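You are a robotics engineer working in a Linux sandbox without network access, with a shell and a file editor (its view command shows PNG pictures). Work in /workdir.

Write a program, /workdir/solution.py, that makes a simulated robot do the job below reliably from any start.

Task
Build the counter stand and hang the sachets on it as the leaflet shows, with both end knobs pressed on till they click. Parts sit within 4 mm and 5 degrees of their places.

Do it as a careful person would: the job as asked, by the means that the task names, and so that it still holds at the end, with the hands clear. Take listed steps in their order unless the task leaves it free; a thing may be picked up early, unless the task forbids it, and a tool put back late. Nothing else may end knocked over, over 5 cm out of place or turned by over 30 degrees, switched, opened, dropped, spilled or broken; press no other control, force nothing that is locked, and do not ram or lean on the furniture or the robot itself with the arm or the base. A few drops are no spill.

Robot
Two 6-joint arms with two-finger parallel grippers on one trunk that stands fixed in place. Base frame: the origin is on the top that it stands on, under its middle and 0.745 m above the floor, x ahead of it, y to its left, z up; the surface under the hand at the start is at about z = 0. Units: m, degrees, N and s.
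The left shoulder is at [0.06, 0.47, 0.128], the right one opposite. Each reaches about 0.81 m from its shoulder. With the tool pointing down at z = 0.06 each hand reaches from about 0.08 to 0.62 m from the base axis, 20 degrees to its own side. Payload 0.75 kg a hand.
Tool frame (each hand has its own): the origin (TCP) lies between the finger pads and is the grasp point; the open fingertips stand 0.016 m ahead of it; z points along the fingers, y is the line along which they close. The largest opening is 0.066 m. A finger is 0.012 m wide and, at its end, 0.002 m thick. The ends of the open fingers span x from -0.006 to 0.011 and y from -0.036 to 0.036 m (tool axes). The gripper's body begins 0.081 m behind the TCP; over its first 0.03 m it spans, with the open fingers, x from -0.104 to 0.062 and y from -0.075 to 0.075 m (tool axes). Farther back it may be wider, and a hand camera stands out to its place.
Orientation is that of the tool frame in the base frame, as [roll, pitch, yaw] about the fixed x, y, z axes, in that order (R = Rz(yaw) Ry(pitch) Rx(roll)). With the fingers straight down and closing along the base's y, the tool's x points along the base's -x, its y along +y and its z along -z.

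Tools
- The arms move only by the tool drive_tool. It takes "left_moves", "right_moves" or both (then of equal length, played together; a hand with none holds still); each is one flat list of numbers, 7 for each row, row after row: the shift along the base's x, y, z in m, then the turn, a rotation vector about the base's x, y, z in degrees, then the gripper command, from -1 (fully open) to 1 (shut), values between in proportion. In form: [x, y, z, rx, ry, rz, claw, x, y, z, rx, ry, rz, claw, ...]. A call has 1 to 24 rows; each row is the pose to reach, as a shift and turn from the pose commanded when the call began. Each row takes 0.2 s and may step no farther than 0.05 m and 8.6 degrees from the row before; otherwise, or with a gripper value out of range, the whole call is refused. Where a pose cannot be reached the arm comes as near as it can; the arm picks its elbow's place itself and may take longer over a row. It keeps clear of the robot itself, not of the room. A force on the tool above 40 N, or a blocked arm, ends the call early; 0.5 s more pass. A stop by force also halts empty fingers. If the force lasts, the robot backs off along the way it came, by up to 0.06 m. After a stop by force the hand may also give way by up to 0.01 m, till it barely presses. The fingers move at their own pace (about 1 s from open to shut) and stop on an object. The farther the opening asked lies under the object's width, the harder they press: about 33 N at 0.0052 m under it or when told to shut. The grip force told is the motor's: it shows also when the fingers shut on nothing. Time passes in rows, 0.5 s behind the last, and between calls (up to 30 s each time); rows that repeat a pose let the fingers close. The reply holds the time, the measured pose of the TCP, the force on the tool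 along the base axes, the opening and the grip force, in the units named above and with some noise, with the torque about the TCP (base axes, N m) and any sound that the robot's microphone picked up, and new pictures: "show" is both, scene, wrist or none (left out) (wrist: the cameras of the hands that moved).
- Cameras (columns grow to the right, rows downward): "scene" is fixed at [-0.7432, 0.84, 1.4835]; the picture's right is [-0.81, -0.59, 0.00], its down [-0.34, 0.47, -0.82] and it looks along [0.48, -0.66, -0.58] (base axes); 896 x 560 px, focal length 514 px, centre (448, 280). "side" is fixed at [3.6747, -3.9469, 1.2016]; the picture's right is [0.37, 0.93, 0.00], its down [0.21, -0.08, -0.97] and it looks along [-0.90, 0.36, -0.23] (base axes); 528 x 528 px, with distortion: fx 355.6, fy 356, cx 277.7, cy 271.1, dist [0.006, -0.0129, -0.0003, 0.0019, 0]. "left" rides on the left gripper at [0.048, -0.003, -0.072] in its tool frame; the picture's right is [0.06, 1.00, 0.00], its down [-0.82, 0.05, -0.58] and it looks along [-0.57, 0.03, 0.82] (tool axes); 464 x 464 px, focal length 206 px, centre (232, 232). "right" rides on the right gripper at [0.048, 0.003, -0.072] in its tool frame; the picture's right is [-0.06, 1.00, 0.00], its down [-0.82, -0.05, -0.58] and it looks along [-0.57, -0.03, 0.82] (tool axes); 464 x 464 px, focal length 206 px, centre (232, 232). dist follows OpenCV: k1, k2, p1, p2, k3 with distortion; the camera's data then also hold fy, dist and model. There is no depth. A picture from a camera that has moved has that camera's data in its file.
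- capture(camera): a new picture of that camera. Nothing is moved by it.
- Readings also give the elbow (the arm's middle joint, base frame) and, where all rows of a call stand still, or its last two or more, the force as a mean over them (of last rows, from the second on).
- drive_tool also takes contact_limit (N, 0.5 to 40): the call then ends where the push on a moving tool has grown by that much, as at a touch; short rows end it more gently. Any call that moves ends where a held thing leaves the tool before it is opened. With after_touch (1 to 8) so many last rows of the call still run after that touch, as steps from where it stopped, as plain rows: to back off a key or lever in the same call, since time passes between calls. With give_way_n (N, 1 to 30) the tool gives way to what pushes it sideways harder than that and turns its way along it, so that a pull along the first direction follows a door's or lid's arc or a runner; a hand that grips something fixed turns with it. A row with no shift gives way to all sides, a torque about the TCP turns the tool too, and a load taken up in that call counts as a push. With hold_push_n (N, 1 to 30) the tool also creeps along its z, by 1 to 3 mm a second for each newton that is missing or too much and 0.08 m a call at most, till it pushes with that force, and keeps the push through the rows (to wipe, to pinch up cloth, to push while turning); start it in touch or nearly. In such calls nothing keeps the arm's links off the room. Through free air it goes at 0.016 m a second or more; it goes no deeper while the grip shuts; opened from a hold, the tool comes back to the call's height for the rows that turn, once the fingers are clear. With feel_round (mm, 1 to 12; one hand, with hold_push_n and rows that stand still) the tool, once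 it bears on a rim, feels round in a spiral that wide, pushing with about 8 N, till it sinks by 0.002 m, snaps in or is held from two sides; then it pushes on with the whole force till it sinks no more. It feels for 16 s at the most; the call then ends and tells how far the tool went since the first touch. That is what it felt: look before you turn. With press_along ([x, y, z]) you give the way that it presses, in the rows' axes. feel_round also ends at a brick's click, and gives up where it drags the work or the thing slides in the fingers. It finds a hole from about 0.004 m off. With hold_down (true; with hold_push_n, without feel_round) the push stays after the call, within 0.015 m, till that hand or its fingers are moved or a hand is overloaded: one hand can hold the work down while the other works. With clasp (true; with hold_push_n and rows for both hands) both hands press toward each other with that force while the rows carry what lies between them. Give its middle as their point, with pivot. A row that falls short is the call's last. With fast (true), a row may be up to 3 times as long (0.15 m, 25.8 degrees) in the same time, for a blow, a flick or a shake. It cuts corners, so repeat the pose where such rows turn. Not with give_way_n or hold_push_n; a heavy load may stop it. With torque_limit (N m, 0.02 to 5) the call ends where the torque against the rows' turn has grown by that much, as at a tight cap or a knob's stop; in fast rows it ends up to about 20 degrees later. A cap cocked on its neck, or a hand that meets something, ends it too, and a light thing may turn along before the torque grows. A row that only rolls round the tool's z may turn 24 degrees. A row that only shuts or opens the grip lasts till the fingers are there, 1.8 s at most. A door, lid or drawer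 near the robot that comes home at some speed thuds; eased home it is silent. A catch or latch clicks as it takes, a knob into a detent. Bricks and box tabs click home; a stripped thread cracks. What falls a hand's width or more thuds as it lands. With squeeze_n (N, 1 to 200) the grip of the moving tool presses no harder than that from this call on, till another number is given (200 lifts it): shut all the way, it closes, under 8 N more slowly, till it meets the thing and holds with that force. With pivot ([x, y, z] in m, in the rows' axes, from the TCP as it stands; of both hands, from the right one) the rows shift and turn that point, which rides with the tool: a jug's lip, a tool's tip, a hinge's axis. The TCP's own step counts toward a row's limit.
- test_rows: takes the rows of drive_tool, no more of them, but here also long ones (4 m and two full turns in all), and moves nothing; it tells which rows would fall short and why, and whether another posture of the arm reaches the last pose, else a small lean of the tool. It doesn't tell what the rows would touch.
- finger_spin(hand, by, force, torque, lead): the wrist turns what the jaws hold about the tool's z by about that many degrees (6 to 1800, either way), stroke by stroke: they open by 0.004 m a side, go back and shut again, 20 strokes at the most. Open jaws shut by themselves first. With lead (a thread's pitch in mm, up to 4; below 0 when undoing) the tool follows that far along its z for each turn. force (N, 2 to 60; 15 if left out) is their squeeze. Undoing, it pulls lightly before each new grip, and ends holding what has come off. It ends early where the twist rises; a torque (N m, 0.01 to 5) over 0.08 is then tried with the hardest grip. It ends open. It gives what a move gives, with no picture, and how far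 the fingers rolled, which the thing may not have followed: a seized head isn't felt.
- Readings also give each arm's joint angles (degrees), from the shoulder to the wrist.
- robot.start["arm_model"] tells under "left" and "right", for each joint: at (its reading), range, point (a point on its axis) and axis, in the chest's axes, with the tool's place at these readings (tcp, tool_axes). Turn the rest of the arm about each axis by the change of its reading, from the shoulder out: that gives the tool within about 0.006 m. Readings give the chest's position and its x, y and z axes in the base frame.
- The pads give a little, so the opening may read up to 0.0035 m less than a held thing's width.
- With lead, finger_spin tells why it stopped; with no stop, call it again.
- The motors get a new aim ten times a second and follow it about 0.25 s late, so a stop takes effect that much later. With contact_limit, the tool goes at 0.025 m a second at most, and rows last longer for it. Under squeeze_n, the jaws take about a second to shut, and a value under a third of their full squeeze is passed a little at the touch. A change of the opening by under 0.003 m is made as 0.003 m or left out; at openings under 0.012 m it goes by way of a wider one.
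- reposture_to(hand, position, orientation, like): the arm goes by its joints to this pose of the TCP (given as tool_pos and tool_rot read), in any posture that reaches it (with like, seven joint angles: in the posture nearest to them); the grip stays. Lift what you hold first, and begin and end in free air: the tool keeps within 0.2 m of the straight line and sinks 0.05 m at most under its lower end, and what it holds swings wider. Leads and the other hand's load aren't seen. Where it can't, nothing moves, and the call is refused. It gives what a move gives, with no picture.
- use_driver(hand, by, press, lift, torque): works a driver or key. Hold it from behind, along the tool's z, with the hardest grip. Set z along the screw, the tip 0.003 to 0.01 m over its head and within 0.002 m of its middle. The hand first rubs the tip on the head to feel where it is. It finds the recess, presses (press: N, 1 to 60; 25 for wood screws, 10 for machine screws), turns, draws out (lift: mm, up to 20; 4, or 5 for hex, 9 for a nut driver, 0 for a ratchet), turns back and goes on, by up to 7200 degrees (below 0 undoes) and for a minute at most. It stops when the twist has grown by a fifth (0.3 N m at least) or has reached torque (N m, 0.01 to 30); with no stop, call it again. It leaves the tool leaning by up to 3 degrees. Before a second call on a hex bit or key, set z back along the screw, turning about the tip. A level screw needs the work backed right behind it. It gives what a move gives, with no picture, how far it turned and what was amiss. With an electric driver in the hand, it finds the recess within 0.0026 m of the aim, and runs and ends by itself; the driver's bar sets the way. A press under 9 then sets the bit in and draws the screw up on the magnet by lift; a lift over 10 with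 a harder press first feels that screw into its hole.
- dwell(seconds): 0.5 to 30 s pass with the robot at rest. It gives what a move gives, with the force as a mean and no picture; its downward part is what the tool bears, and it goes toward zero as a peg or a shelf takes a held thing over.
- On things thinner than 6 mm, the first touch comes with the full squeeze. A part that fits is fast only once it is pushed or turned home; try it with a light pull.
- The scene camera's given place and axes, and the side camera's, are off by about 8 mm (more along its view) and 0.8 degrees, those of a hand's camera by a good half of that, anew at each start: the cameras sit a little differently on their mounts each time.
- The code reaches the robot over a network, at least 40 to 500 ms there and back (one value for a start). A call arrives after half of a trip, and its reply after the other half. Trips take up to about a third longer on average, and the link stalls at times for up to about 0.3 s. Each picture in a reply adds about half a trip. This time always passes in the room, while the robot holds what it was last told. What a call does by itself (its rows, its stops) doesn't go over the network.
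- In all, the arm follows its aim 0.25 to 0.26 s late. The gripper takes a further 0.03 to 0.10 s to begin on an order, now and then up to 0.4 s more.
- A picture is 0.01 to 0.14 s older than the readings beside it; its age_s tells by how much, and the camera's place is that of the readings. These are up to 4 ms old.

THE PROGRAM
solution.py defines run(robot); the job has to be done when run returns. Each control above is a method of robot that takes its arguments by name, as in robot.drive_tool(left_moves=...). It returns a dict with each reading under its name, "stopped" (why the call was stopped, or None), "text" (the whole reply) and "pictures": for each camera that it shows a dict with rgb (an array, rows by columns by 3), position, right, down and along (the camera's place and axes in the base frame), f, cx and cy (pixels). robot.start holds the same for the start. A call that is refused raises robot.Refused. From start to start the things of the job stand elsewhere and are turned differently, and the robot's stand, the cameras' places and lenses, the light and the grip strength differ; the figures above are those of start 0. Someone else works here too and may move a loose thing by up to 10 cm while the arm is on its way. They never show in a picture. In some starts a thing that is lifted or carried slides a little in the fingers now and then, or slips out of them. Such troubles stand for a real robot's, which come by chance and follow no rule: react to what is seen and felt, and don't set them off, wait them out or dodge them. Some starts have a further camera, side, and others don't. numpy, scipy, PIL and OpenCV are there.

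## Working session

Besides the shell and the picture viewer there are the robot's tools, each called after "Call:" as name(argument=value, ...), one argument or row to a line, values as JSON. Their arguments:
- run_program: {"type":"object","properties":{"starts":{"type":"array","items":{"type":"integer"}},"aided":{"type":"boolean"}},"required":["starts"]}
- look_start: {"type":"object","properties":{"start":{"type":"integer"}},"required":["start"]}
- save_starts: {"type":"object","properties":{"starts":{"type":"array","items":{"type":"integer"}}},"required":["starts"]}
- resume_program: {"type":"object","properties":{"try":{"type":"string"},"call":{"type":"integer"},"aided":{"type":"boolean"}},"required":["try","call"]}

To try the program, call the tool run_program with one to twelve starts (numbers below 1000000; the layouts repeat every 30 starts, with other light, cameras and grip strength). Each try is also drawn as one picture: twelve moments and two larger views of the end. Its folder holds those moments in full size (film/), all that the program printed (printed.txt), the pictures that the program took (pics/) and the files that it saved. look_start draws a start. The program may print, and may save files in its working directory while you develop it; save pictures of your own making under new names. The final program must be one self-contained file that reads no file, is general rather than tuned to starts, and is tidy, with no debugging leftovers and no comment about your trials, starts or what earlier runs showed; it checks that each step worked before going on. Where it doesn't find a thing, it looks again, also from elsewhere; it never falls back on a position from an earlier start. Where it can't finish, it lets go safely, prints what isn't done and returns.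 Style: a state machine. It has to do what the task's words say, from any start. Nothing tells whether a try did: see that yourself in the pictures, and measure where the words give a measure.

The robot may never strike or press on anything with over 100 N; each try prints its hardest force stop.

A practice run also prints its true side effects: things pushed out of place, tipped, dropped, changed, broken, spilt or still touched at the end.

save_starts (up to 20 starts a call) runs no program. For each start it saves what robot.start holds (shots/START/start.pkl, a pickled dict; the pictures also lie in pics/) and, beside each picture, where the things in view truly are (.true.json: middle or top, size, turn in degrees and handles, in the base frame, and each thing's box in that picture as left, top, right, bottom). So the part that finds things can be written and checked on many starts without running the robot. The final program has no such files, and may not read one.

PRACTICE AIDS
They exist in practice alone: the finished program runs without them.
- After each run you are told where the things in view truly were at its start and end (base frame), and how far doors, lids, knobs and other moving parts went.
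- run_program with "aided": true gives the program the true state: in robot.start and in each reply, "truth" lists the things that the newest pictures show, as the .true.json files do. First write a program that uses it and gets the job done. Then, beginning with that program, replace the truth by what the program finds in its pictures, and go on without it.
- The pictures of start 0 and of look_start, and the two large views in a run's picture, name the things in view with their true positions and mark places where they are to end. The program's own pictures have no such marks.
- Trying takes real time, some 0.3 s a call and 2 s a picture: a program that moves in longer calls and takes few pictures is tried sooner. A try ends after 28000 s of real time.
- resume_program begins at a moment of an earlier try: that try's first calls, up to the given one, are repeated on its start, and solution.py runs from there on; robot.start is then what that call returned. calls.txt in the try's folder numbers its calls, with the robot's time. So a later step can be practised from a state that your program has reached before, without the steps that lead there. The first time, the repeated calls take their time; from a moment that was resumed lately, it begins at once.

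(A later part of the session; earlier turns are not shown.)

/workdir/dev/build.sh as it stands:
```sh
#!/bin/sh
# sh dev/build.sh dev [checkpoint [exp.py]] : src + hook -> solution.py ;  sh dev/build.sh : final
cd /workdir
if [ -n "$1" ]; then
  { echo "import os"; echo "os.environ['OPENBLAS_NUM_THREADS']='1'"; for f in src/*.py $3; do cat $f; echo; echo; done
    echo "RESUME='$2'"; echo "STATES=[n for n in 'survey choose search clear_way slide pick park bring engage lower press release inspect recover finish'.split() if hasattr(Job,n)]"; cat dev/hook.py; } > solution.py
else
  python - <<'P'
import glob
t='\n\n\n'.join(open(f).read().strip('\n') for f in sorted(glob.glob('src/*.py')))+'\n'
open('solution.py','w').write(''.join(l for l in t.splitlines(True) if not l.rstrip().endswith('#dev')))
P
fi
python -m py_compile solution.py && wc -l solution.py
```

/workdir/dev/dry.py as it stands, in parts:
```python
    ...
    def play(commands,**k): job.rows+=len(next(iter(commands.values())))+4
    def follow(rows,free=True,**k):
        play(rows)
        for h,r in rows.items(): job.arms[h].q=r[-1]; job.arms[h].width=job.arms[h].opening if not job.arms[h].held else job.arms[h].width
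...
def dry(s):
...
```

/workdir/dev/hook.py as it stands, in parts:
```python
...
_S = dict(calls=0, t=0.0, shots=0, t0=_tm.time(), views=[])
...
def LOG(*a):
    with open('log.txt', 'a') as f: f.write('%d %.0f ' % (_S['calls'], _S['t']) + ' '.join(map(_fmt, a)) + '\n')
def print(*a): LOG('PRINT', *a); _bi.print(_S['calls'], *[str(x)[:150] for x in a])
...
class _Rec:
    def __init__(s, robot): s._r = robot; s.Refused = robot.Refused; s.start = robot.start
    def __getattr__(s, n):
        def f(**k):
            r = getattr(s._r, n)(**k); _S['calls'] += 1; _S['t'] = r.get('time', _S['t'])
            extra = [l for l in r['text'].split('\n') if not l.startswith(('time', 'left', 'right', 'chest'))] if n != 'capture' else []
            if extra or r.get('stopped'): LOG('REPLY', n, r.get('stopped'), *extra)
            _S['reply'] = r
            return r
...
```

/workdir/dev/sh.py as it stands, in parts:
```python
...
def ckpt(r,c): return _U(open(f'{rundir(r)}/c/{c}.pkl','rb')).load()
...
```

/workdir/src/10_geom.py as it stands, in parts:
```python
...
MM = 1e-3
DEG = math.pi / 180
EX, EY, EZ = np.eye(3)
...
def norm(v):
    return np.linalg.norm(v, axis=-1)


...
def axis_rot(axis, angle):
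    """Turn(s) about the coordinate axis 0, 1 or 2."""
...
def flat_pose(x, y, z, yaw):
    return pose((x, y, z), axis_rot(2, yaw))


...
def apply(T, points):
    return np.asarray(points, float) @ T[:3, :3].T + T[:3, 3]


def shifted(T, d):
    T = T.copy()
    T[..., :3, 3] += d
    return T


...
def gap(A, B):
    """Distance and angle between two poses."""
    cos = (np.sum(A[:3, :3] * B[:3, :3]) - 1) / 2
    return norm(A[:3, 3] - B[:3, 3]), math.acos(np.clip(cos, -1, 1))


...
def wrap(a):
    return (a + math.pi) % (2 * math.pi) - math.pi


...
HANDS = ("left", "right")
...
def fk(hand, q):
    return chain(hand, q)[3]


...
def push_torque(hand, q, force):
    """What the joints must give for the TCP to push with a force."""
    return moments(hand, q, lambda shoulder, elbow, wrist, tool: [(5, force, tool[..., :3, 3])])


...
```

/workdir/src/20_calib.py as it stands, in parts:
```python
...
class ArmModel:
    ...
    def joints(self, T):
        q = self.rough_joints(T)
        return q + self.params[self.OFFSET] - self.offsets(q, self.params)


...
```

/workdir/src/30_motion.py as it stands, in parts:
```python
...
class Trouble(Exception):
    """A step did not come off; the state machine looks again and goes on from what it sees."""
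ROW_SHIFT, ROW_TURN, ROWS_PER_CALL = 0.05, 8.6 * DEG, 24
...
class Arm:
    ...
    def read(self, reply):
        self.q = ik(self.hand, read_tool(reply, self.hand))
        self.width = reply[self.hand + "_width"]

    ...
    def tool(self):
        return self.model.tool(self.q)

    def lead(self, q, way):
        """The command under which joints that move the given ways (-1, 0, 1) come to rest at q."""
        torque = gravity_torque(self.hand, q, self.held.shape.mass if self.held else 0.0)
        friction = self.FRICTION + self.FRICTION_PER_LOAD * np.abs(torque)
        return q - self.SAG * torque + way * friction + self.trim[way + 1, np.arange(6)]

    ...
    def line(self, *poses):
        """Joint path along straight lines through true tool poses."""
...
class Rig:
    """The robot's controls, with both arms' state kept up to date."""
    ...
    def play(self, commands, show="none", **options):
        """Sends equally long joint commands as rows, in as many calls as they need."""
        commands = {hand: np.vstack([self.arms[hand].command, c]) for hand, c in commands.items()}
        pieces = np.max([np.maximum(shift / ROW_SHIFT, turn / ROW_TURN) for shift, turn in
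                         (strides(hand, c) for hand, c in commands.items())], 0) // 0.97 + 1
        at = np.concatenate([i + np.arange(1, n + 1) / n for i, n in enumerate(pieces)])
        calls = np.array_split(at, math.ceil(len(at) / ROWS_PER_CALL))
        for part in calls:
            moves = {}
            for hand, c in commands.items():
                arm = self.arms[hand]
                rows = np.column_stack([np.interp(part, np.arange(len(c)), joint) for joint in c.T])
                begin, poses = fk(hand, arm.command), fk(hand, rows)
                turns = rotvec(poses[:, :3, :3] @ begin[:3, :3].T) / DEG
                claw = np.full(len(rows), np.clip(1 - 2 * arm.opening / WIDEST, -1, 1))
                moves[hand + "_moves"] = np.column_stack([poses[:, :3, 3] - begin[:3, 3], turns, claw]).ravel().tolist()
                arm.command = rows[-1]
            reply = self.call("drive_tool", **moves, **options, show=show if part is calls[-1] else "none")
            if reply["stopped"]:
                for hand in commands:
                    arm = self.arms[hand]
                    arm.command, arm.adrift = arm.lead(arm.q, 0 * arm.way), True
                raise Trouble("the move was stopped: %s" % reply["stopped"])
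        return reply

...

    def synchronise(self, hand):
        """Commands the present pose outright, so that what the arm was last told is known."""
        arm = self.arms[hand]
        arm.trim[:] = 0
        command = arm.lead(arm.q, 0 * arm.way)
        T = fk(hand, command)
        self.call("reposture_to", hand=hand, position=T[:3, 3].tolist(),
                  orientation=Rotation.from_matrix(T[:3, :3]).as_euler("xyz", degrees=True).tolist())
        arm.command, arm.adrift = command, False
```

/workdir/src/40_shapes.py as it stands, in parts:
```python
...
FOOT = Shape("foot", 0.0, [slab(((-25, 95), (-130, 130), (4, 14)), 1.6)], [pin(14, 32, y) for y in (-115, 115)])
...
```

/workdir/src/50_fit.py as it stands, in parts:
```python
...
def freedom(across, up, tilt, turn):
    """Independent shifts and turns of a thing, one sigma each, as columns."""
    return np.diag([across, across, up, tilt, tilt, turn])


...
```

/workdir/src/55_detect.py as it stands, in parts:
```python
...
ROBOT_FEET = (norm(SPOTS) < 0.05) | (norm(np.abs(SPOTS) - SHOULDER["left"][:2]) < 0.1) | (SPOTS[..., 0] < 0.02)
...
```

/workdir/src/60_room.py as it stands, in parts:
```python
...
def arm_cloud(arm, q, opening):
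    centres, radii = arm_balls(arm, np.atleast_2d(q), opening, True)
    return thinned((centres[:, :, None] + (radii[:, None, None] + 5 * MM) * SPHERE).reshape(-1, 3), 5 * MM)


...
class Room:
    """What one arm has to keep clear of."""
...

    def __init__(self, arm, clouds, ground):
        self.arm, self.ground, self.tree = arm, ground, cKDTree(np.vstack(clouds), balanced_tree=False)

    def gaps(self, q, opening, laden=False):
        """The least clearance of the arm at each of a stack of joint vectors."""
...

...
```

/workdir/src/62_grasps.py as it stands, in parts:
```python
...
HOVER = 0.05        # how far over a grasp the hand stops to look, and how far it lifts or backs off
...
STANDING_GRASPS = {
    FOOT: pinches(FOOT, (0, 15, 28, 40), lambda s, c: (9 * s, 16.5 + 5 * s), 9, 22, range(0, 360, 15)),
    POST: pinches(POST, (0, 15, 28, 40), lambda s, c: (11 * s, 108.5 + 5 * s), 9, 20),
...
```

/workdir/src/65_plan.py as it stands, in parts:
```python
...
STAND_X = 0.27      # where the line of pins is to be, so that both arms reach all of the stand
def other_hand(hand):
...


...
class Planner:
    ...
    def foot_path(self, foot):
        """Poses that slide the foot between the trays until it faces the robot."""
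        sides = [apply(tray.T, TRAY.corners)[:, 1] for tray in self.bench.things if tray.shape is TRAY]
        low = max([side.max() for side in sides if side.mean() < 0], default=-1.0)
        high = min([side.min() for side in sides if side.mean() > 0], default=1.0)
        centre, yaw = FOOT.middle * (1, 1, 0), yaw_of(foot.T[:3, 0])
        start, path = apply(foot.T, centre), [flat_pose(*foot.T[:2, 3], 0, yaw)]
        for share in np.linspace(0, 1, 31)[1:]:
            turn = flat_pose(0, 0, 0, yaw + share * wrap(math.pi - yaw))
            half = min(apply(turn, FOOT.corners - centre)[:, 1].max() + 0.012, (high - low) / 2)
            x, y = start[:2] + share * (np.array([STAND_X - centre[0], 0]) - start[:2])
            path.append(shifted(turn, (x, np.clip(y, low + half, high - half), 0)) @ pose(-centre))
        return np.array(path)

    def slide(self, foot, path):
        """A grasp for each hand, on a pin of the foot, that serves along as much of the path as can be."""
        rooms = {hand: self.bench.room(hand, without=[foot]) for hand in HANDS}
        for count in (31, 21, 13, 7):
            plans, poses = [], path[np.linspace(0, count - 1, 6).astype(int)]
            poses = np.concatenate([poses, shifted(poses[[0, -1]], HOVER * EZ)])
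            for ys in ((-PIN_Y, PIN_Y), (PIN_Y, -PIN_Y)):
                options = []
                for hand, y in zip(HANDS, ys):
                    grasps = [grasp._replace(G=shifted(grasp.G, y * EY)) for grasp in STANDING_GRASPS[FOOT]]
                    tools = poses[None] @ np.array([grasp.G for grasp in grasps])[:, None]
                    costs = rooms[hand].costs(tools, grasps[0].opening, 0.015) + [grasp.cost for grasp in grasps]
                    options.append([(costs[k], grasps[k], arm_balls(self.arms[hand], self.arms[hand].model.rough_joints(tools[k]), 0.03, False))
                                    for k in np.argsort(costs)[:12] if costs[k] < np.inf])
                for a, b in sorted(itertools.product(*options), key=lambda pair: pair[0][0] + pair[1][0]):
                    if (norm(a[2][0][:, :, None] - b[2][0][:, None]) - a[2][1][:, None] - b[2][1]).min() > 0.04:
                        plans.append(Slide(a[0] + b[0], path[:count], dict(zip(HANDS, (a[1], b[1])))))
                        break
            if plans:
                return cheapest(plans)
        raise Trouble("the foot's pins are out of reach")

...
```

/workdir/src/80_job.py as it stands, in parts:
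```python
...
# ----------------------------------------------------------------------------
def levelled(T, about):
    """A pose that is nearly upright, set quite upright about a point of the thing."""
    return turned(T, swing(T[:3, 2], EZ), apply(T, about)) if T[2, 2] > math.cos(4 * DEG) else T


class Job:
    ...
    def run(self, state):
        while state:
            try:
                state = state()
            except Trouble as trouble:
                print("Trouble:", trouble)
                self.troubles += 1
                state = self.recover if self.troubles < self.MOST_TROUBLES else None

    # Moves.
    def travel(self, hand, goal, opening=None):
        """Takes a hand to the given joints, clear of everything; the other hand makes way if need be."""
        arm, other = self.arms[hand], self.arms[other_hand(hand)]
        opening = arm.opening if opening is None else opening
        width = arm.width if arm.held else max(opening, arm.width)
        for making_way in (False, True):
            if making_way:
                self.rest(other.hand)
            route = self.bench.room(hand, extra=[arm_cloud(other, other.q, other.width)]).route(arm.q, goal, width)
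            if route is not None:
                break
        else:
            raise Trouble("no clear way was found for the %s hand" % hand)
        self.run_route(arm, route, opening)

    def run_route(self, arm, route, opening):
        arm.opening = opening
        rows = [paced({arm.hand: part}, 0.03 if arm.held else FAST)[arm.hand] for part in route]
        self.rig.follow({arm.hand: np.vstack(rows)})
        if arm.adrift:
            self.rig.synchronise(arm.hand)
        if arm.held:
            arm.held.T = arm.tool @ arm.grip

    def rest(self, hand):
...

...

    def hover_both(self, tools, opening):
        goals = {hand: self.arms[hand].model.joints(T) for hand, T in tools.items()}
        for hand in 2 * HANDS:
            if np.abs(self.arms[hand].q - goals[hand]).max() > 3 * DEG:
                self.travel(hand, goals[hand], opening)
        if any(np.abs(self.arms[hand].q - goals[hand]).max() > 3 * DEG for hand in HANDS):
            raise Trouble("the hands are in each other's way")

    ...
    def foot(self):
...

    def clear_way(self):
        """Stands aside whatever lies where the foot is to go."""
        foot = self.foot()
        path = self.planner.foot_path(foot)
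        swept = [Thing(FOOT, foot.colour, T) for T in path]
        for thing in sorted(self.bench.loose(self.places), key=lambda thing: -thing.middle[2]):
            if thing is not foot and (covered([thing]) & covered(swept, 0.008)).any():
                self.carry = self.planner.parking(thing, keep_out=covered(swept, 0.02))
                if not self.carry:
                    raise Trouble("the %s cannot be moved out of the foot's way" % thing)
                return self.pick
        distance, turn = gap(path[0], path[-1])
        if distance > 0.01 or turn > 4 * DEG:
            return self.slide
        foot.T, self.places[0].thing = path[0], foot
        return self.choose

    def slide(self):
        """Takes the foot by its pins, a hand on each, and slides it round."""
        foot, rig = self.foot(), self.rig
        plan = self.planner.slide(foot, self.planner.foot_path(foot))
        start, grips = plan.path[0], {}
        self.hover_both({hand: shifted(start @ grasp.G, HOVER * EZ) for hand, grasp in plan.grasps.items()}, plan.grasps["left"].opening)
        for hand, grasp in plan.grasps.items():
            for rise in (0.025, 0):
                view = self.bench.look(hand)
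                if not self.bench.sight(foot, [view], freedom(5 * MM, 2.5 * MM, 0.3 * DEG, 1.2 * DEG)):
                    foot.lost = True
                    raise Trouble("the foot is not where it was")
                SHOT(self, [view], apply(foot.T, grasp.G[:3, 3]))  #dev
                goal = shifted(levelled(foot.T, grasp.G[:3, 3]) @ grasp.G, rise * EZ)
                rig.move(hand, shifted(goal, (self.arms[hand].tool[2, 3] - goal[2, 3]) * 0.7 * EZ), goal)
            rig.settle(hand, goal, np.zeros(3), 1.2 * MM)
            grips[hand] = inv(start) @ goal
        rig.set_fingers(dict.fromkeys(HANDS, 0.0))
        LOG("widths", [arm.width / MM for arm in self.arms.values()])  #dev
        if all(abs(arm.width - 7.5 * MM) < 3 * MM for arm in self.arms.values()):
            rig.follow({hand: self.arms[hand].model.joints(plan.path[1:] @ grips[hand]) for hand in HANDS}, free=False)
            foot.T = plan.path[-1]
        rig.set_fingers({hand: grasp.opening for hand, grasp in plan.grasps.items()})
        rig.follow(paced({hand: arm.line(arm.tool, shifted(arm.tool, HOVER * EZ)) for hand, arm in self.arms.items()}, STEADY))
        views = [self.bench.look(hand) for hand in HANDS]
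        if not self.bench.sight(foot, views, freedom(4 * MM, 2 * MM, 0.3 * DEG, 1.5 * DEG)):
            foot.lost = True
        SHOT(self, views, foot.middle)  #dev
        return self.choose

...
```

View /workdir/v/a.png

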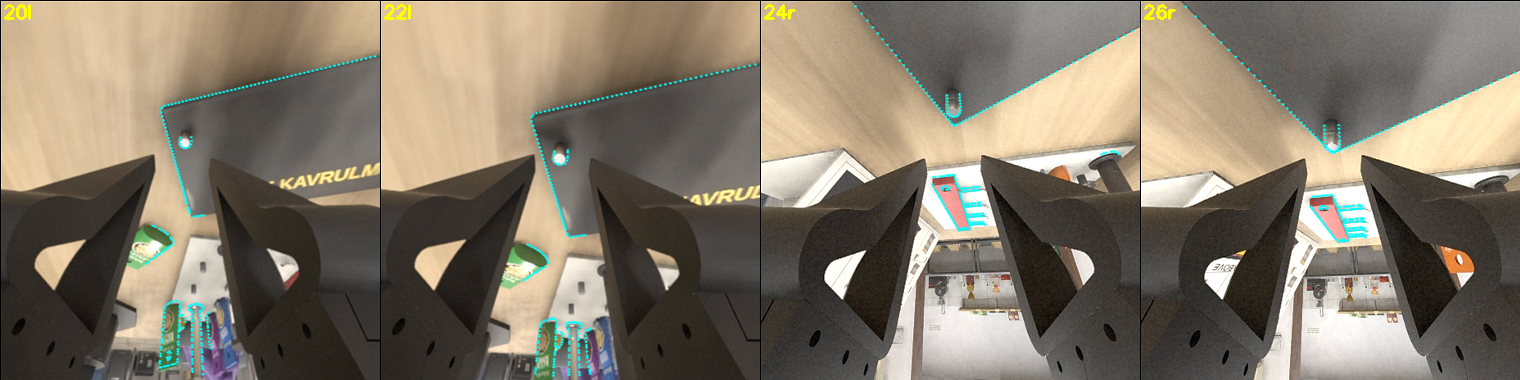

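```bash
cd /workdir; sed -i 's/^if __name__==.__main__.:$/if "-k" in sys.argv: Planner.foot_path=lambda self,foot: np.array([flat_pose(*foot.T[:2,3],0,yaw_of(foot.T[:3,0]))]*2)\nif __name__=="__main__":/; s/if a!=.-v.\]/if a[0]!="-"]/' dev/dry.py; (timeout 560 python dev/dry.py -k $(seq 0 15) > /tmp/dryk.txt 2>&1 &) ; timeout 560 python dev/dry.py $(seq 0 15) > /tmp/dryt.txt 2>&1; sleep 5; cat /tmp/dryk.txt | cut -c1-330; echo; cat /tmp/dryt.txt | cut -c1-330
```

```text
0 n8 105s cpu10 Ls_>(11,8):0.6 Ls>(8,-6):3.2 ## no clear way was found for the left hand
1 n6 63s cpu11 Ls>(24,7):3.7 ## no clear way was found for the right hand
2 n3 25s cpu3 Rs>(21,-24):0.1 ## no way was found to do step 2, black post
3 n13 176s cpu10 Rs_>(23,9):0.4 Ls>(18,0):3.7 Ls>(17,21):0.0 Lp>(17,35):0.0 Rs>(17,-31):0.0 Rk>(18,-38):0.5 ## no way was found to do step 4, purple sachet
4 n17 240s cpu24 Ls>(12,26):0.0 Ls>(24,9):0.0 Ls>(24,50):0.1 Rh>(55,-31):1.3 Rs_>(10,-14):3.7 Rs_>(7,-15):4.6 Lr>(7,-19):3.6 ## no clear way was found for the left hand
5 n9 128s cpu9 Ls>(18,-11):3.3 ## no clear way was found for the right hand
6 n18 273s cpu18 Lr>(17,-5):2.3 Ls>(20,-9):3.1 Lp>(31,0):2.8 Rh>(18,-36):0.3 ## no way was found to do step 7, orange sachet
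7 n17 292s cpu21 Ls:3.8 Ls_>(9,-5):5.5 Rh>(16,-24):0.4 Rs:3.8 Ls>(11,-3):3.7 ## no way was found to do step 7, purple sachet
8 n18 274s cpu14 Ls_>(26,6):3.8 Ls>(20,4):3.0 Ls>(10,-6):3.1 Rh>(17,-28):0.1 ## no way was found to do step 7, orange sachet
9 n10 157s cpu14 Lr>(14,-9):2.5 Ls>(16,-5):3.6 ## no clear way was found for the right hand
10 n17 260s cpu17 Rs>(18,-1):3.1 Rh>(17,-23):0.1 Rr>(11,4):3.0 Rs>(13,4):4.1 Rs>(12,-2):3.4 ## no clear way was found for the left hand
11 n2 9s cpu1 Rp_>(24,-20):0.3 ## the black post cannot be moved out of the foot's way
12 n17 247s cpu22 Rp_>(20,4):0.4 Ls>(14,0):3.2 Ls>(7,-11):3.1 Rh>(8,-21):0.6 Ls>(18,1):3.6 ## no clear way was found for the right hand
13 n21 392s cpu20 Ls_>(23,9):2.3 Rs_>(25,-9):0.6 Rh>(18,-28):0.2 Ls_>(24,5):4.2
14 n23 326s cpu20 Lr>(17,-8):2.5 Ls_>(18,1):3.9 Rh>(17,-27):0.4 Ls>(15,-7):4.1 Ls>(10,-1):3.3 Lk>(16,-12):4.0 ## the left hand finds no clear way back
15 n10 139s cpu12 Rs_>(17,5):1.9 Lr>(11,-9):2.6 Ls_>(13,-6):3.1 ## no clear way was found for the right hand

0 n14 224s cpu23 Ls_>(8,10):0.6 Rs_>(9,-16):3.1 slide31(0.3 y-37) Rs:1.2!W ## no clear way was found for the left hand
1 n20 384s cpu21 slide21(0.6 y13) slide31(0.5 y0) Rs_>(8,-6):5.1
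2 n5 41s cpu6 Rs>(19,-30):0.1 slide21(2.1 y-76) slide31(0.6 y-78) ## no way was found to do step 2, black post
3 n22 395s cpu23 Ls>(18,21):0.1 Rs_>(35,12):0.6 slide13(0.6 y29) slide31(0.4 y9) Rh>(16,-26):0.6
4 n22 377s cpu22 Ls_>(9,9):0.4 slide31(1.1 y0) Rs_>(7,-9):4.0 Rs_>(8,-9):4.6 Rh>(12,-23):0.7
5 n12 210s cpu20 slide21(1.8 y1) slide31(0.3 y-37) Lp>(11,-15):2.4 ## no way was found to do step 5, chrome post
6 n21 373s cpu22 slide21(2.7 y-73) slide31(0.9 y-86) Rh>(42,-11):0.1 Ls>(8,-17):3.5
7 n21 343s cpu35 Rp_>(9,10):0.4 slide31(1.1 y0) Rh>(13,-21):1.4 Ls>(10,-2):3.2 Ls_>(8,8):4.8 ## no clear way was found for the right hand
8 n21 388s cpu26 slide13(0.4 y7) slide31(0.2 y0) Rh>(17,-28):0.5 Ls_>(8,9):3.9
9 n21 393s cpu24 slide21(1.4 y-63) slide31(0.7 y-35) Rh>(42,-7):0.2 Ls>(8,-12):3.3
10 n19 408s cpu23 slide31(0.5 y78) Rh>(17,-20):0.5
11 n2 10s cpu0 Rp_>(7,-19):0.3 ## the black post cannot be moved out of the foot's way
12 n2 8s cpu8 Lp_>(11,14):0.4 ## no clear way was found for the left hand
13 n21 332s cpu33 Ls_>(9,10):2.3 Rs_>(16,-21):0.7 slide31(0.8 y0) Rs:1.2!W Rh>(42,-3):0.2 Ls_>(8,6):4.1 Rh>(11,0):5.5 ## no clear way was found for the right hand
14 n21 383s cpu25 slide21(1.2 y-111) slide31(1.3 y-83) Ls_>(10,4):3.6 Rh>(42,-9):0.4
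15 n25 406s cpu29 Rs_>(13,11):2.2 slide21(2.5 y-116) slide31(0.2 y-86) Rs_>(7,-9):3.9 Rh>(40,-14):0.1 Ls>(10,-14):3.5 Ls_>(5,4):3.9 Ls_>(10,4):7.0
```

```bash
cd /workdir
python - <<'E'
import re
def sub(f,a,b):
    t=open(f).read(); assert t.count(a)==1,(f,a,t.count(a)); open(f,'w').write(t.replace(a,b))
sub('src/62_grasps.py',"9, 22, range(0, 360, 15)),","9, 22,\n                  [side * yaw for side in (1, -1) for yaw in range(60, 121, 15)]),")
sub('src/65_plan.py','''        """Poses that slide the foot between the trays until it faces the robot."""''','''        """Poses that slide the foot between the trays until it faces the robot; it goes mostly back and forth as it turns."""''')
sub('src/65_plan.py','''        start, path = apply(foot.T, centre), [flat_pose(*foot.T[:2, 3], 0, yaw)]
        for share in np.linspace(0, 1, 31)[1:]:
            turn = flat_pose(0, 0, 0, yaw + share * wrap(math.pi - yaw))
            half = min(apply(turn, FOOT.corners - centre)[:, 1].max() + 0.012, (high - low) / 2)
            x, y = start[:2] + share * (np.array([STAND_X - centre[0], 0]) - start[:2])
''','''        start, path = apply(foot.T, centre)[:2], [flat_pose(*foot.T[:2, 3], 0, yaw)]
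        yaws = yaw + np.linspace(0, wrap(math.pi - yaw), 31)[1:]
        spare = max((high - low) / 2 - FOOT.corners[:, 1].max() - 0.012, 0)
        goal = np.array([STAND_X - centre[0], np.clip(0, (low + high) / 2 - spare, (low + high) / 2 + spare)])
        ahead = axis_rot(2, yaws)[:, :2, :1]
        ease = np.cumsum(ahead @ ahead.swapaxes(1, 2) + 0.1 * np.eye(2), 0)
        pull = np.clip(np.linalg.solve(ease[-1], goal - start), -8 * MM, 8 * MM)
        for yaw, (x, y) in zip(yaws, start + ease @ pull):
            turn = flat_pose(0, 0, 0, yaw)
            half = min(apply(turn, FOOT.corners - centre)[:, 1].max() + 0.008, (high - low) / 2)
''')
sub('src/65_plan.py','''        """A grasp for each hand, on a pin of the foot, that serves along as much of the path as can be."""''','''        """For each hand a grasp on a pin of the foot, the pads square to the pull, that serves for most of the path."""''')
sub('src/65_plan.py',"0.015) + [grasp.cost for grasp in grasps]\n","0.015) + [grasp.cost + 6 * grasp.G[1, 1] ** 2 for grasp in grasps]\n")
sub('src/80_job.py','''        distance, turn = gap(path[0], path[-1])
        if distance > 0.01 or turn > 4 * DEG:''','''        if abs(path[0][0, 3] - path[-1][0, 3]) > 0.02 or gap(path[0], path[-1])[1] > 7 * DEG:''')
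sub('src/80_job.py','''        if all(abs(arm.width - 7.5 * MM) < 3 * MM for arm in self.arms.values()):
            rig.follow({hand: self.arms[hand].model.joints(plan.path[1:] @ grips[hand]) for hand in HANDS}, free=False)
            foot.T = plan.path[-1]
''','''        if all(abs(arm.width - plan.grasps[hand].width) < 2.5 * MM for hand, arm in self.arms.items()):
            try:
                rig.follow({hand: arm.model.joints(plan.path[1:] @ grips[hand]) for hand, arm in self.arms.items()}, free=False)
            except Trouble as trouble:
                self.note(trouble)
            miss = sum(norm((plan.path @ grips[hand] - arm.tool)[:, :3, 3]) for hand, arm in self.arms.items())
            foot.T = plan.path[miss.argmin()]
''')
sub('src/80_job.py','''                print("Trouble:", trouble)
                self.troubles += 1
                state = self.recover if self.troubles < self.MOST_TROUBLES else None
''','''                self.note(trouble)
                state = self.recover if self.troubles < self.MOST_TROUBLES else None

    def note(self, trouble):
        print("Trouble:", trouble)
        self.troubles += 1
''')
sub('src/80_job.py',"freedom(4 * MM, 2 * MM, 0.3 * DEG, 1.5 * DEG)","freedom(5 * MM, 2 * MM, 0.3 * DEG, 2.5 * DEG)")
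sub('src/30_motion.py',"arm.command, arm.adrift = arm.lead(arm.q, 0 * arm.way), True\n                raise","arm.command, arm.adrift = arm.q, True\n                raise")
sub('dev/hook.py',"if extra or r.get('stopped'): LOG('REPLY', n, r.get('stopped'), *extra)","if extra: LOG('REPLY', n, *extra)")
E
cat > dev/ed.py <<'E'
def sub(f,a,b,n=1):
    import glob
    f=glob.glob('/workdir/src/%s_*.py'%f)[0] if str(f).isdigit() else '/workdir/'+f
    t=open(f).read(); assert t.count(a)==n,(f,a[:60],t.count(a)); open(f,'w').write(t.replace(a,b))
def between(f,a,z,b):
    "replace from a up to (not including) z"
    import glob
    f=glob.glob('/workdir/src/%s_*.py'%f)[0] if str(f).isdigit() else '/workdir/'+f
    t=open(f).read(); assert t.count(a)==1,(f,a,t.count(a)); i=t.index(a); j=t.index(z,i+len(a)) if z else len(t); open(f,'w').write(t[:i]+b+t[j:])
E
sh dev/build.sh dev /workdir/runs/014_start1/c/15.pkl
```

```text
2335 solution.py
```

Call:
resume_program(
  try="014_start1",
  call=15,
)

```text
start 1: the program ran to its end; ended at 94 s after 22 calls; force stops 2, the hardest at 40 N; side effects: none; picture: runs/016_start1/film.png
truly, at the start (base frame, m): stand foot middle [0.32, -0.019, 0.016], turned 23.0 degrees; post middle [0.251, 0.177, 0.076], turned 127.0 degrees; post middle [0.287, -0.179, 0.076], turned 162.0 degrees; peg rail middle [0.421, 0.3, 0.015], turned -90.0 degrees; hazelnut sachet middle [0.331, 0.264, 0.053], turned -90.0 degrees; pistachio sachet middle [0.166, -0.205, 0.009], turned -31.0 degrees; chickpea sachet middle [0.299, 0.429, 0.053], turned 81.0 degrees; raisin sachet middle [0.331, -0.418, 0.053], turned -90.0 degrees; post middle [0.243, 0.241, 0.076], turned 175.0 degrees; post middle [0.285, -0.385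, 0.076], turned 98.0 degrees; peg rail middle [0.405, -0.282, 0.015], turned -92.0 degrees; raisin sachet middle [0.331, 0.336, 0.053], turned -90.0 degrees; chickpea sachet middle [0.331, -0.346, 0.053], turned -90.0 degrees; pistachio sachet middle [0.235, -0.388, 0.053], turned -121.0 degrees; hazelnut sachet middle [0.299, 0.199, 0.053], turned -98.0 degrees; header sign middle [0.488, -0.31, 0.039], turned -90.0 degrees
truly, at the end (base frame, m): stand foot middle [0.321, -0.016, 0.016], turned 21.0 degrees; post middle [0.251, 0.177, 0.076], turned 127.0 degrees; post middle [0.287, -0.179, 0.076], turned 162.0 degrees; peg rail middle [0.421, 0.3, 0.015], turned -90.0 degrees; hazelnut sachet middle [0.331, 0.264, 0.053], turned -90.0 degrees; pistachio sachet middle [0.166, -0.205, 0.009], turned -31.0 degrees; chickpea sachet middle [0.299, 0.429, 0.053], turned 81.0 degrees; raisin sachet middle [0.331, -0.418, 0.053], turned -90.0 degrees; post middle [0.243, 0.241, 0.076], turned 175.0 degrees; post middle [0.285, -0.385, 0.076], turned 98.0 degrees; peg rail middle [0.405, -0.282, 0.015], turned -92.0 degrees; raisin sachet middle [0.331, 0.336, 0.053], turned -90.0 degrees; chickpea sachet middle [0.331, -0.346, 0.053], turned -90.0 degrees; pistachio sachet middle [0.235, -0.388, 0.053], turned -121.0 degrees; hazelnut sachet middle [0.299, 0.199, 0.053], turned -98.0 degrees; header sign middle [0.488, -0.31, 0.039], turned -90.0 degrees
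31 Trouble: the move was stopped: stopped in row 4 (right hand): the force on the tool passed its limit at 40 N (the readings are from after the stop); the comman
37 Trouble: the move was stopped: stopped in row 15 (left hand): the force on the tool passed its limit at 40 N (the readings are from after the stop) (hand on th
```

```bash
cd /workdir; cat runs/016_start1/log.txt | cut -c1-420; ls runs/016_start1/s; cat runs/016_start1/calls.txt | tail -24 | tr '\n' ';'
```

```text
15 0 == choose
15 0 == clear_way
15 0 == slide
20 63 sight grey foot 0.87 90 0.98 [-0.2 -0.1 0.8] 0.07
22 65 sight grey foot 0.83 88 0.98 [0.2 -0.1 0.4] 0.13
26 71 sight grey foot 0.85 64 0.93 [0.3 0.3 -0.9] 0.06
28 73 sight grey foot 0.82 55 0.91 [-0.2 0.2 0.5] 0.09
30 77 widths [9.8 9.5]
31 79 REPLY drive_tool stops so far: 1, the hardest at 40 N stopped in row 4 (right hand): the force on the tool passed its limit at 40 N (the readings are from after the stop); the commanded pose is now the measured one
31 79 PRINT Trouble: the move was stopped: stopped in row 4 (right hand): the force on the tool passed its limit at 40 N (the readings are from after the stop); the commanded pose is now the measured one
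32 80 REPLY drive_tool stops so far: 1, the hardest at 40 N
33 82 REPLY drive_tool stops so far: 1, the hardest at 40 N
35 82 sight grey foot 0.87 155 0.95 [3.0 -2.9 -0.4] 0.24
35 82 == choose
35 82 == clear_way
35 82 == slide
36 90 REPLY drive_tool stops so far: 1, the hardest at 40 N
37 94 REPLY drive_tool stops so far: 2, the hardest at 40 N stopped in row 15 (left hand): the force on the tool passed its limit at 40 N (the readings are from after the stop) (hand on the other arm); the commanded pose is now the measured one
37 94 PRINT Trouble: the move was stopped: stopped in row 15 (left hand): the force on the tool passed its limit at 40 N (the readings are from after the stop) (hand on the other arm); the commanded pose is now the measured one
37 94 END real 48.44 cpu 5.45
20.pkl
22.pkl
26.pkl
28.pkl
35.pkl
14 41.0 s drive_tool;15 44.3 s drive_tool;16 50.7 s drive_tool;17 54.4 s drive_tool;18 58.8 s drive_tool;19 62.9 s drive_tool;20 63.0 s capture;21 65.2 s drive_tool;22 65.4 s capture;23 67.7 s drive_tool;24 69.2 s drive_tool;25 70.8 s drive_tool;26 71.0 s capture;27 73.2 s drive_tool;28 73.4 s capture;29 75.6 s drive_tool;30 77.3 s drive_tool;31 78.6 s drive_tool;32 80.3 s drive_tool;33 82.4 s drive_tool;34 82.6 s capture;35 82.9 s capture;36 89.9 s drive_tool;37 93.7 s drive_tool;
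```

```bash
cd /workdir; cat > /tmp/a.py <<'E'
exec(open('/workdir/dev/sh.py').read())
job,name,n=ckpt('016_1',35)
print(name,{h:np.round(a.q/DEG) for h,a in job.arms.items()},{h:np.round(a.tool[:3,3]/MM) for h,a in job.arms.items()})
def follow(rows,free=True,**k):
    for h,r in rows.items():
        a=job.arms[h];o=job.arms[other_hand(h)]
        room=Room(a,[arm_cloud(o,o.q,o.width)],job.bench.where-2.0)
        print(h,len(r),'gaps',np.round(room.gaps(r,a.width)/MM).astype(int).tolist()); 
        for q in r[::3]: print('   ',np.round(q/DEG),np.round(fk(h,q)[:3,3]/MM))
        a.q=r[-1]
job.rig.follow=follow; job.rig.synchronise=lambda h:print('sync',h)
foot=job.foot(); plan=job.planner.slide(foot,job.planner.foot_path(foot)); print(plan.cost,len(plan.path))
for h,g in plan.grasps.items(): print(h,np.round(g.G,2)[:3].tolist())
job.hover_both({hand: shifted(plan.path[0] @ grasp.G, HOVER * EZ) for hand, grasp in plan.grasps.items()}, plan.grasps["left"].opening)
E
python /tmp/a.py; python - <<'E'
import cv2,glob
f=sorted(glob.glob('/workdir/runs/016_start1/film/*')); print([x[-10:] for x in f])
im=cv2.imread('/workdir/runs/016_start1/film.png'); print(im.shape)
E
```

```text
choose {'left': array([-53.,  38.,  59.,  15.,  80., -76.]), 'right': array([  77.,   19.,   93.,  -13.,   58., -130.])} {'left': array([424.,  52.,  96.]), 'right': array([206., -29.,  90.])}
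2.3386946274792266 13
left [[-0.25, 0.97, -0.07, 0.0], [0.93, 0.26, 0.25, -0.12], [0.26, 0.0, -0.97, 0.03]]
right [[-0.25, 0.97, -0.07, 0.0], [0.93, 0.26, 0.25, 0.11], [0.26, 0.0, -0.97, 0.03]]
left 38 gaps [44, 44, 44, 44, 44, 44, 44, 44, 44, 44, 44, 44, 44, 44, 44, 44, 44, 44, 44, 44, 44, 43, 36, 35, 40, 44, 44, 44, 44, 44, 44, 32, 7, -9, -25, -40, -36, -41]
    [-53.  36.  62.  15.  79. -76.] [417.  73. 101.]
    [-54.  17.  86.  15.  74. -79.] [361. 137. 135.]
    [-56.   7.  96.  15.  74. -77.] [327. 171. 156.]
    [-59.   2.  98.  15.  78. -59.] [296. 177. 177.]
    [-62.  -3. 101.  15.  81. -41.] [265. 187. 195.]
    [-66.  -8. 103.  14.  85. -23.] [236. 200. 211.]
    [-69. -10. 105.  14.  87.  -5.] [213. 207. 217.]
    [-72.  -7. 104.  14.  86.  12.] [200. 193. 203.]
    [-75.  -5. 104.  14.  86.  28.] [184. 181. 188.]
    [-79.  -2. 104.  14.  86.  45.] [168. 170. 173.]
    [-81.   0. 104.  13.  85.  59.] [154. 162. 161.]
    [-80.  17.  88.  14.  84.  60.] [177.  82. 128.]
    [-79.  37.  62.  14.  90.  62.] [203.  -7.  91.]
sync left
right 29 gaps [-33, -33, -32, -13, 9, 35, 44, 44, 44, 44, 44, 44, 44, 44, 44, 44, 44, 44, 44, 40, 34, 29, 29, 31, 31, 32, 31, 34, 35]
    [  77.   16.   97.  -13.   58. -130.] [195. -37.  92.]
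    [  79.   -3.  114.  -13.   60. -129.] [ 167. -127.  131.]
    [  81.  -19.  124.  -13.   66. -128.] [ 143. -200.  162.]
    [  81.  -39.  130.  -13.   76. -128.] [ 133. -278.  205.]
    [  71.  -23.  106.  -10.   82. -142.] [ 185. -209.  276.]
    [  61.   -6.   80.   -7.   87. -156.] [ 266. -152.  325.]
    [  59.    9.   73.   -6.   82. -158.] [316. -87. 264.]
    [  59.   19.   69.   -6.   77. -158.] [338. -50. 211.]
    [  58.   36.   55.   -6.   74. -159.] [379.   9. 138.]
    [  58.   55.   30.   -6.   80. -159.] [409.  54.  83.]
sync right
['00_41s.png', '01_51s.png', '02_51s.png', '03_59s.png', '04_65s.png', '05_71s.png', '06_71s.png', '07_77s.png', '08_82s.png', '09_90s.png', '10_90s.png', '11_94s.png']
(1000, 1280, 3)
```

View /workdir/runs/016_start1/film.png

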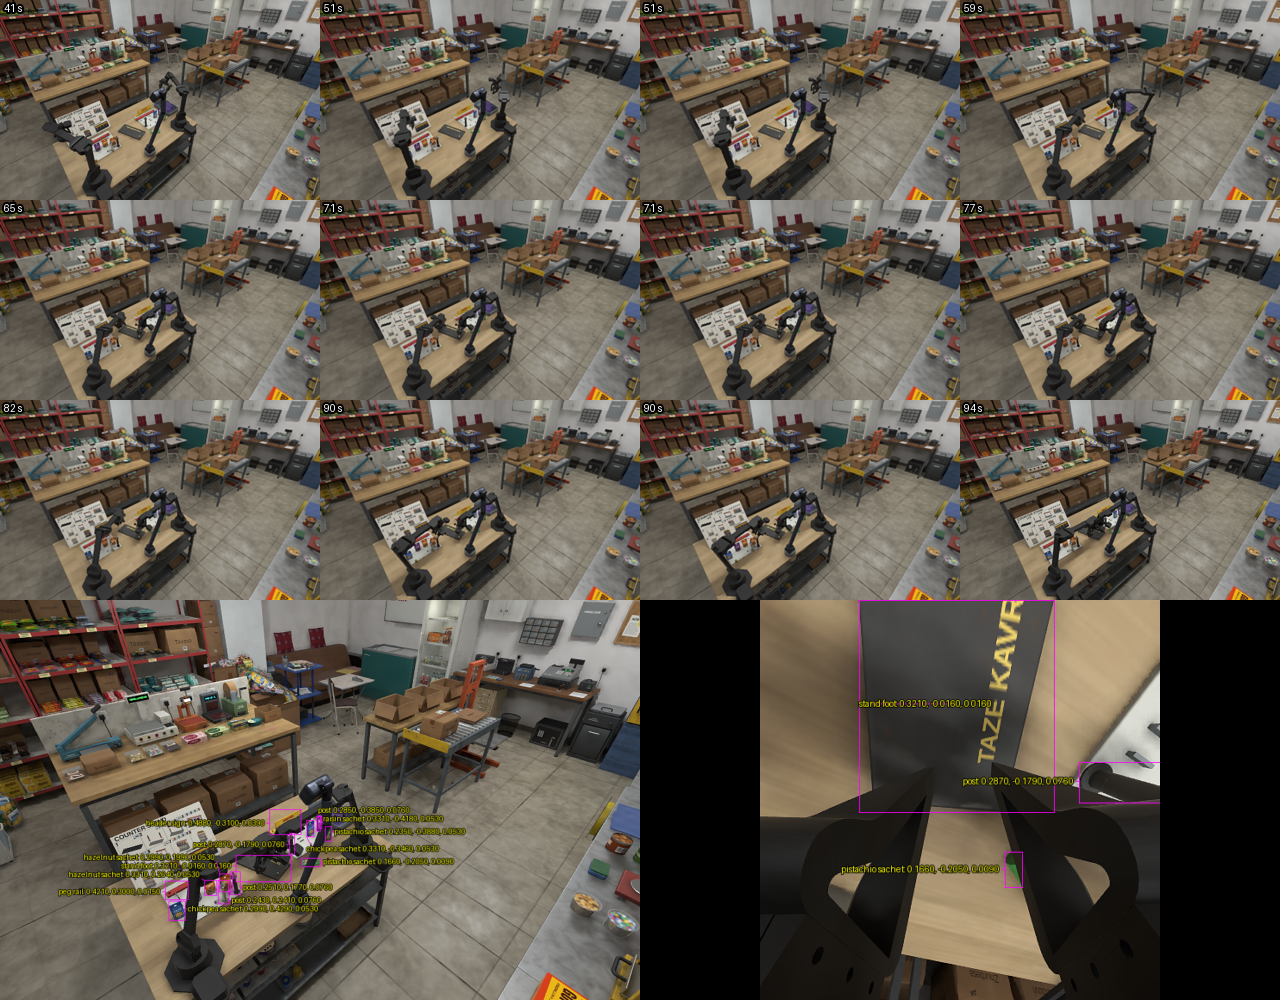

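```bash
cd /workdir; sed -n 170,192p src/10_geom.py; python - <<'E'
exec(open('dev/ed.py').read())
between(80,"    def travel(self, hand, goal","    def run_route",'''    def travel(self, hand, onward, opening):
        """Takes a hand, clear of everything, to the start of a joint path; the other hand makes way if need be."""
        arm, other = self.arms[hand], self.arms[other_hand(hand)]
        width = arm.width if arm.held else max(opening, arm.width)
        for making_way in (False, True):
            if making_way:
                self.rest(other.hand)
            cloud = arm_cloud(other, other.q, other.width)
            if Room(arm, [cloud]).gaps(onward[[0, -1]], width, True).min() > 0.02:
                route = self.bench.room(hand, extra=[cloud]).route(arm.q, onward[0], width)
                if route is not None:
                    return self.run_route(arm, route, opening)
        raise Trouble("no clear way was found for the %s hand" % hand)

''')
between(80,"        arm, other = self.arms[hand], self.arms[other_hand(hand)]\n        goal = arm.line(hover, low)","    def hover_both",'''        self.travel(hand, self.arms[hand].line(hover, low), opening)

''')
sub(80,"self.travel(hand, goals[hand], opening)","self.travel(hand, goals[hand][None], opening)")
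sub(60,"def __init__(self, arm, clouds, ground):","def __init__(self, arm, clouds, ground=np.full(ROBOT_FEET.shape, -1.0)):")
sub(80,'''rig.follow({hand: arm.model.joints(plan.path[1:] @ grips[hand]) for hand, arm in self.arms.items()}, free=False)''','''rig.drag({hand: plan.path @ grip for hand, grip in grips.items()}, FOOT_DRAG, FOOT_LIFT)''')
sub(80,'''def levelled(T''','''FOOT_DRAG, FOOT_LIFT = 9.0, 6.0     # N a hand while the foot is slid


def levelled(T''')
sub(30,'''    def synchronise(self''','''    def drag(self, tools, pull, lift):
        """Runs slowly through true tool poses against a load that takes `pull` along the way and `lift` upward."""
        longest = np.max([norm(np.diff(T[:, :3, 3], axis=0)) for T in tools.values()], 0)
        way = np.r_[0, np.cumsum(longest + 1e-6)]
        at, commands = np.r_[np.zeros(3), np.linspace(0, way[-1], int(way[-1] / (4 * MM)) + 2)], {}
        for hand, T in tools.items():
            arm = self.arms[hand]
            rows, speed = (np.column_stack([np.interp(at, way, column) for column in values.T])
                           for values in (arm.model.joints(T), np.gradient(T[:, :3, 3], way, axis=0)))
            forces = (pull * speed / np.maximum(norm(speed), 0.3)[:, None] + lift * EZ) * np.minimum(np.arange(1, len(at) + 1) / 4, 1)[:, None]
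            commands[hand] = arm.commands(rows)
            commands[hand][:len(at)] += [arm.SAG * push_torque(hand, q, force) for q, force in zip(rows, forces)]
        return self.play(commands)

    def synchronise(self''')
sub('dev/hook.py',"if n != 'capture' else []","if n != 'capture' else []\n            extra = [l for l in extra if 'stops so far' not in l]\n            if _S.get('forces') and n != 'capture': LOG('F', *[x for h in HANDS for x in (h[0], np.array(r[h + '_contact_force']), r[h + '_width'] / MM)])")
E
cat > /tmp/exp1.py <<'E'
_drag=Rig.drag
def _d(self,*a):
    global ROWS_PER_CALL
    _S['forces']=True; ROWS_PER_CALL=12
    try: return _drag(self,*a)
    finally: _S['forces']=False; ROWS_PER_CALL=24
Rig.drag=_d
E
sh dev/build.sh dev /workdir/runs/014_start1/c/15.pkl /tmp/exp1.py
```

```text
def moments(hand, q, loads):
    """The joint torques of forces (last joint that bears it, force, place), given the arm's points."""
    elbow, wrist, axes, tool = chain(hand, q)
    shoulder = SHOULDER[hand] + 0 * elbow
    points = np.stack([shoulder, shoulder, elbow, elbow, wrist, wrist], -2)
    return sum((np.arange(6) <= last) * np.sum(axes * np.cross(at[..., None, :] - points, force), -1)
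               for last, force, at in loads(shoulder, elbow, wrist, tool))


def gravity_torque(hand, q, load=0.0):
    """What the arm's weight and a load at the TCP (kg) put on each joint."""
    return -moments(hand, q, lambda shoulder, elbow, wrist, tool: [
        (1, 0.8 * 9.8 * EZ, 0.4 * shoulder + 0.6 * elbow), (2, 0.6 * 9.8 * EZ, 0.55 * elbow + 0.45 * wrist),
        (5, 0.75 * 9.8 * EZ, tool[..., :3, :] @ (-0.012, 0, -0.125, 1)), (5, load * 9.8 * EZ, tool[..., :3, 3])])


def push_torque(hand, q, force):
    """What the joints must give for the TCP to push with a force."""
    return moments(hand, q, lambda shoulder, elbow, wrist, tool: [(5, force, tool[..., :3, 3])])


2358 solution.py
```

Call:
resume_program(
  try="014_start1",
  call=15,
)

```text
start 1: the program ran to its end; ended at 273 s after 114 calls; force stops 0; side effects: none; picture: runs/017_start1/film.png
truly, at the start (base frame, m): stand foot middle [0.32, -0.019, 0.016], turned 23.0 degrees; post middle [0.251, 0.177, 0.076], turned 127.0 degrees; post middle [0.287, -0.179, 0.076], turned 162.0 degrees; peg rail middle [0.421, 0.3, 0.015], turned -90.0 degrees; hazelnut sachet middle [0.331, 0.264, 0.053], turned -90.0 degrees; pistachio sachet middle [0.166, -0.205, 0.009], turned -31.0 degrees; chickpea sachet middle [0.299, 0.429, 0.053], turned 81.0 degrees; raisin sachet middle [0.331, -0.418, 0.053], turned -90.0 degrees; post middle [0.243, 0.241, 0.076], turned 175.0 degrees; post middle [0.285, -0.385, 0.076], turned 98.0 degrees; peg rail middle [0.405, -0.282, 0.015], turned -92.0 degrees; raisin sachet middle [0.331, 0.336, 0.053], turned -90.0 degrees; chickpea sachet middle [0.331, -0.346, 0.053], turned -90.0 degrees; pistachio sachet middle [0.235,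 -0.388, 0.053], turned -121.0 degrees; hazelnut sachet middle [0.299, 0.199, 0.053], turned -98.0 degrees; header sign middle [0.488, -0.31, 0.039], turned -90.0 degrees
truly, at the end (base frame, m): stand foot middle [0.255, -0.007, 0.016], turned -81.0 degrees; post middle [0.242, 0.165, 0.076], turned 122.0 degrees; post middle [0.287, -0.179, 0.076], turned 162.0 degrees; peg rail middle [0.421, 0.3, 0.015], turned -90.0 degrees; hazelnut sachet middle [0.331, 0.264, 0.053], turned -90.0 degrees; pistachio sachet middle [0.166, -0.205, 0.009], turned -31.0 degrees; chickpea sachet middle [0.299, 0.429, 0.053], turned 81.0 degrees; raisin sachet middle [0.331, -0.418, 0.053], turned -90.0 degrees; post middle [0.243, 0.241, 0.076], turned 175.0 degrees; post middle [0.285, -0.385, 0.076], turned 98.0 degrees; peg rail middle [0.405, -0.282, 0.015], turned -92.0 degrees; raisin sachet middle [0.331, 0.336, 0.053], turned -90.0 degrees; chickpea sachet middle [0.331, -0.346, 0.053], turned -90.0 degrees; pistachio sachet middle [0.235, -0.388, 0.053], turned -121.0 degrees; hazelnut sachet middle [0.299, 0.199, 0.053], turned -98.0 degrees; header sign middle [0.488, -0.31, 0.039], turned -90.0 degrees
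129 Trouble: the foot's pins are out of reach
```

```bash
cd /workdir; cat runs/017_start1/log.txt | cut -c1-300
```

```text
15 0 == choose
15 0 == clear_way
15 0 == slide
20 63 sight grey foot 0.89 90 0.98 [-0.4 0.1 0.7] 0.08
22 65 sight grey foot 0.84 88 0.98 [0.4 -0.4 0.4] 0.15
25 69 sight grey foot 0.84 64 0.93 [0.0 0.4 -0.6] 0.11
27 72 sight grey foot 0.81 55 0.91 [0.1 0.0 0.1] 0.13
30 77 widths [9.8 9.5]
31 80 F l [1.2 -0.6 -6.1] 9.80 r [1.1 -4.9 -7.0] 9.80
32 83 F l [-3.6 7.1 -4.5] 9.80 r [1.0 -9.6 -5.8] 9.80
33 86 F l [-3.7 10.8 -2.4] 9.80 r [-0.7 -9.8 -1.1] 9.80
34 89 F l [6.3 -2.8 0.4] 9.80 r [3.0 5.3 0.6] 9.80
38 93 sight grey foot 0.82 158 0.94 [16.6 1.8 -0.2] 0.11
38 93 == choose
38 93 == clear_way
38 93 == slide
44 118 sight grey foot 0.89 61 0.92 [1.4 -1.1 -0.7] 0.13
46 120 sight grey foot 0.91 53 0.91 [-1.6 0.5 0.5] 0.12
48 123 sight grey foot 0.79 86 0.98 [0.6 0.2 0.7] 0.07
50 125 sight grey foot 0.77 86 0.98 [-0.3 0.1 0.0] 0.05
53 131 widths [9.8 9.5]
54 134 F l [0.9 -10.8 -5.6] 9.80 r [6.7 12.7 -2.6] 9.80
55 136 F l [-0.3 -7.3 -5.0] 9.80 r [5.0 11.4 -3.5] 9.80
56 139 F l [-1.8 -0.2 1.9] 9.80 r [0.9 2.8 0.0] 9.50
60 142 sight grey foot 0.82 150 0.93 [-1.1 -0.9 -0.5] 0.26
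60 142 == choose
60 142 == clear_way
60 142 == slide
66 164 sight grey foot 0.86 25 0.85 [-0.5 0.9 -0.1] 0.29
68 167 sight grey foot 0.81 22 0.87 [-0.3 -0.6 -0.2] 0.35
70 169 sight grey foot 0.90 90 0.93 [0.6 0.1 0.2] 0.26
72 171 sight grey foot 0.83 61 0.95 [0.2 -0.3 0.2] 0.22
74 176 widths [9.8 9.8]
75 178 F l [1.2 -9.1 -2.6] 9.80 r [7.7 8.4 -2.3] 9.80
76 181 F l [1.7 -8.1 -7.3] 9.80 r [8.9 5.8 -2.8] 9.80
77 184 F l [0.4 -6.8 3.8] 9.80 r [1.1 -1.6 -0.4] 9.80
81 188 sight grey foot 0.85 92 0.90 [-1.3 -7.1 -0.4] 0.06
81 188 == choose
81 188 == clear_way
81 188 == slide
85 204 sight grey foot 0.79 87 0.98 [-0.4 0.5 -0.2] 0.17
87 206 sight grey foot 0.75 86 0.98 [-0.3 -0.1 0.5] 0.34
89 209 sight grey foot 0.90 90 0.91 [0.7 -0.2 -0.4] 0.24
91 211 sight grey foot 0.85 62 0.92 [-0.1 -0.1 0.2] 0.18
93 216 widths [9.8 9.8]
94 218 F l [1.6 -3.4 0.4] 9.50 r [1.0 1.0 0.0] 9.80
98 222 sight grey foot 0.83 163 0.95 [-0.1 -2.2 -0.5] 0.24
98 222 == choose
98 222 == clear_way
98 222 == slide
99 222 sight grey foot 0.82 87 0.98 [-0.2 0.2 0.2] 0.39
101 228 sight grey foot 0.77 86 0.97 [-0.4 -0.4 0.5] 0.48
103 231 sight grey foot 0.88 79 0.92 [0.6 -0.0 -0.6] 0.29
105 233 sight grey foot 0.84 61 0.93 [0.2 -0.0 0.5] 0.25
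107 237 widths [9.8 9.8]
108 240 F l [2.4 -3.9 0.4] 9.80 r [2.2 1.9 0.4] 9.80
112 244 sight grey foot 0.85 177 0.95 [0.1 -1.6 -0.5] 0.31
112 244 == choose
112 244 == clear_way
112 244 == slide
115 252 sight grey foot 0.85 90 0.98 [-0.0 -0.5 -0.5] 0.33
117 255 sight grey foot 0.80 89 0.98 [0.0 -0.1 0.7] 0.40
120 259 sight grey foot 0.89 90 0.91 [0.1 0.0 -0.4] 0.34
122 261 sight grey foot 0.84 86 0.95 [-0.2 -0.5 0.5] 0.30
124 265 widths [9.5 9.5]
125 269 F l [-0.2 -2.7 -0.1] 9.80 r [1.5 0.3 -0.3] 9.80
129 272 sight grey foot 0.86 180 0.95 [-2.3 -3.1 -0.8] 0.25
129 272 == choose
129 272 == clear_way
129 272 == slide
129 272 PRINT Trouble: the foot's pins are out of reach
129 272 END real 256.28 cpu 21.55
```

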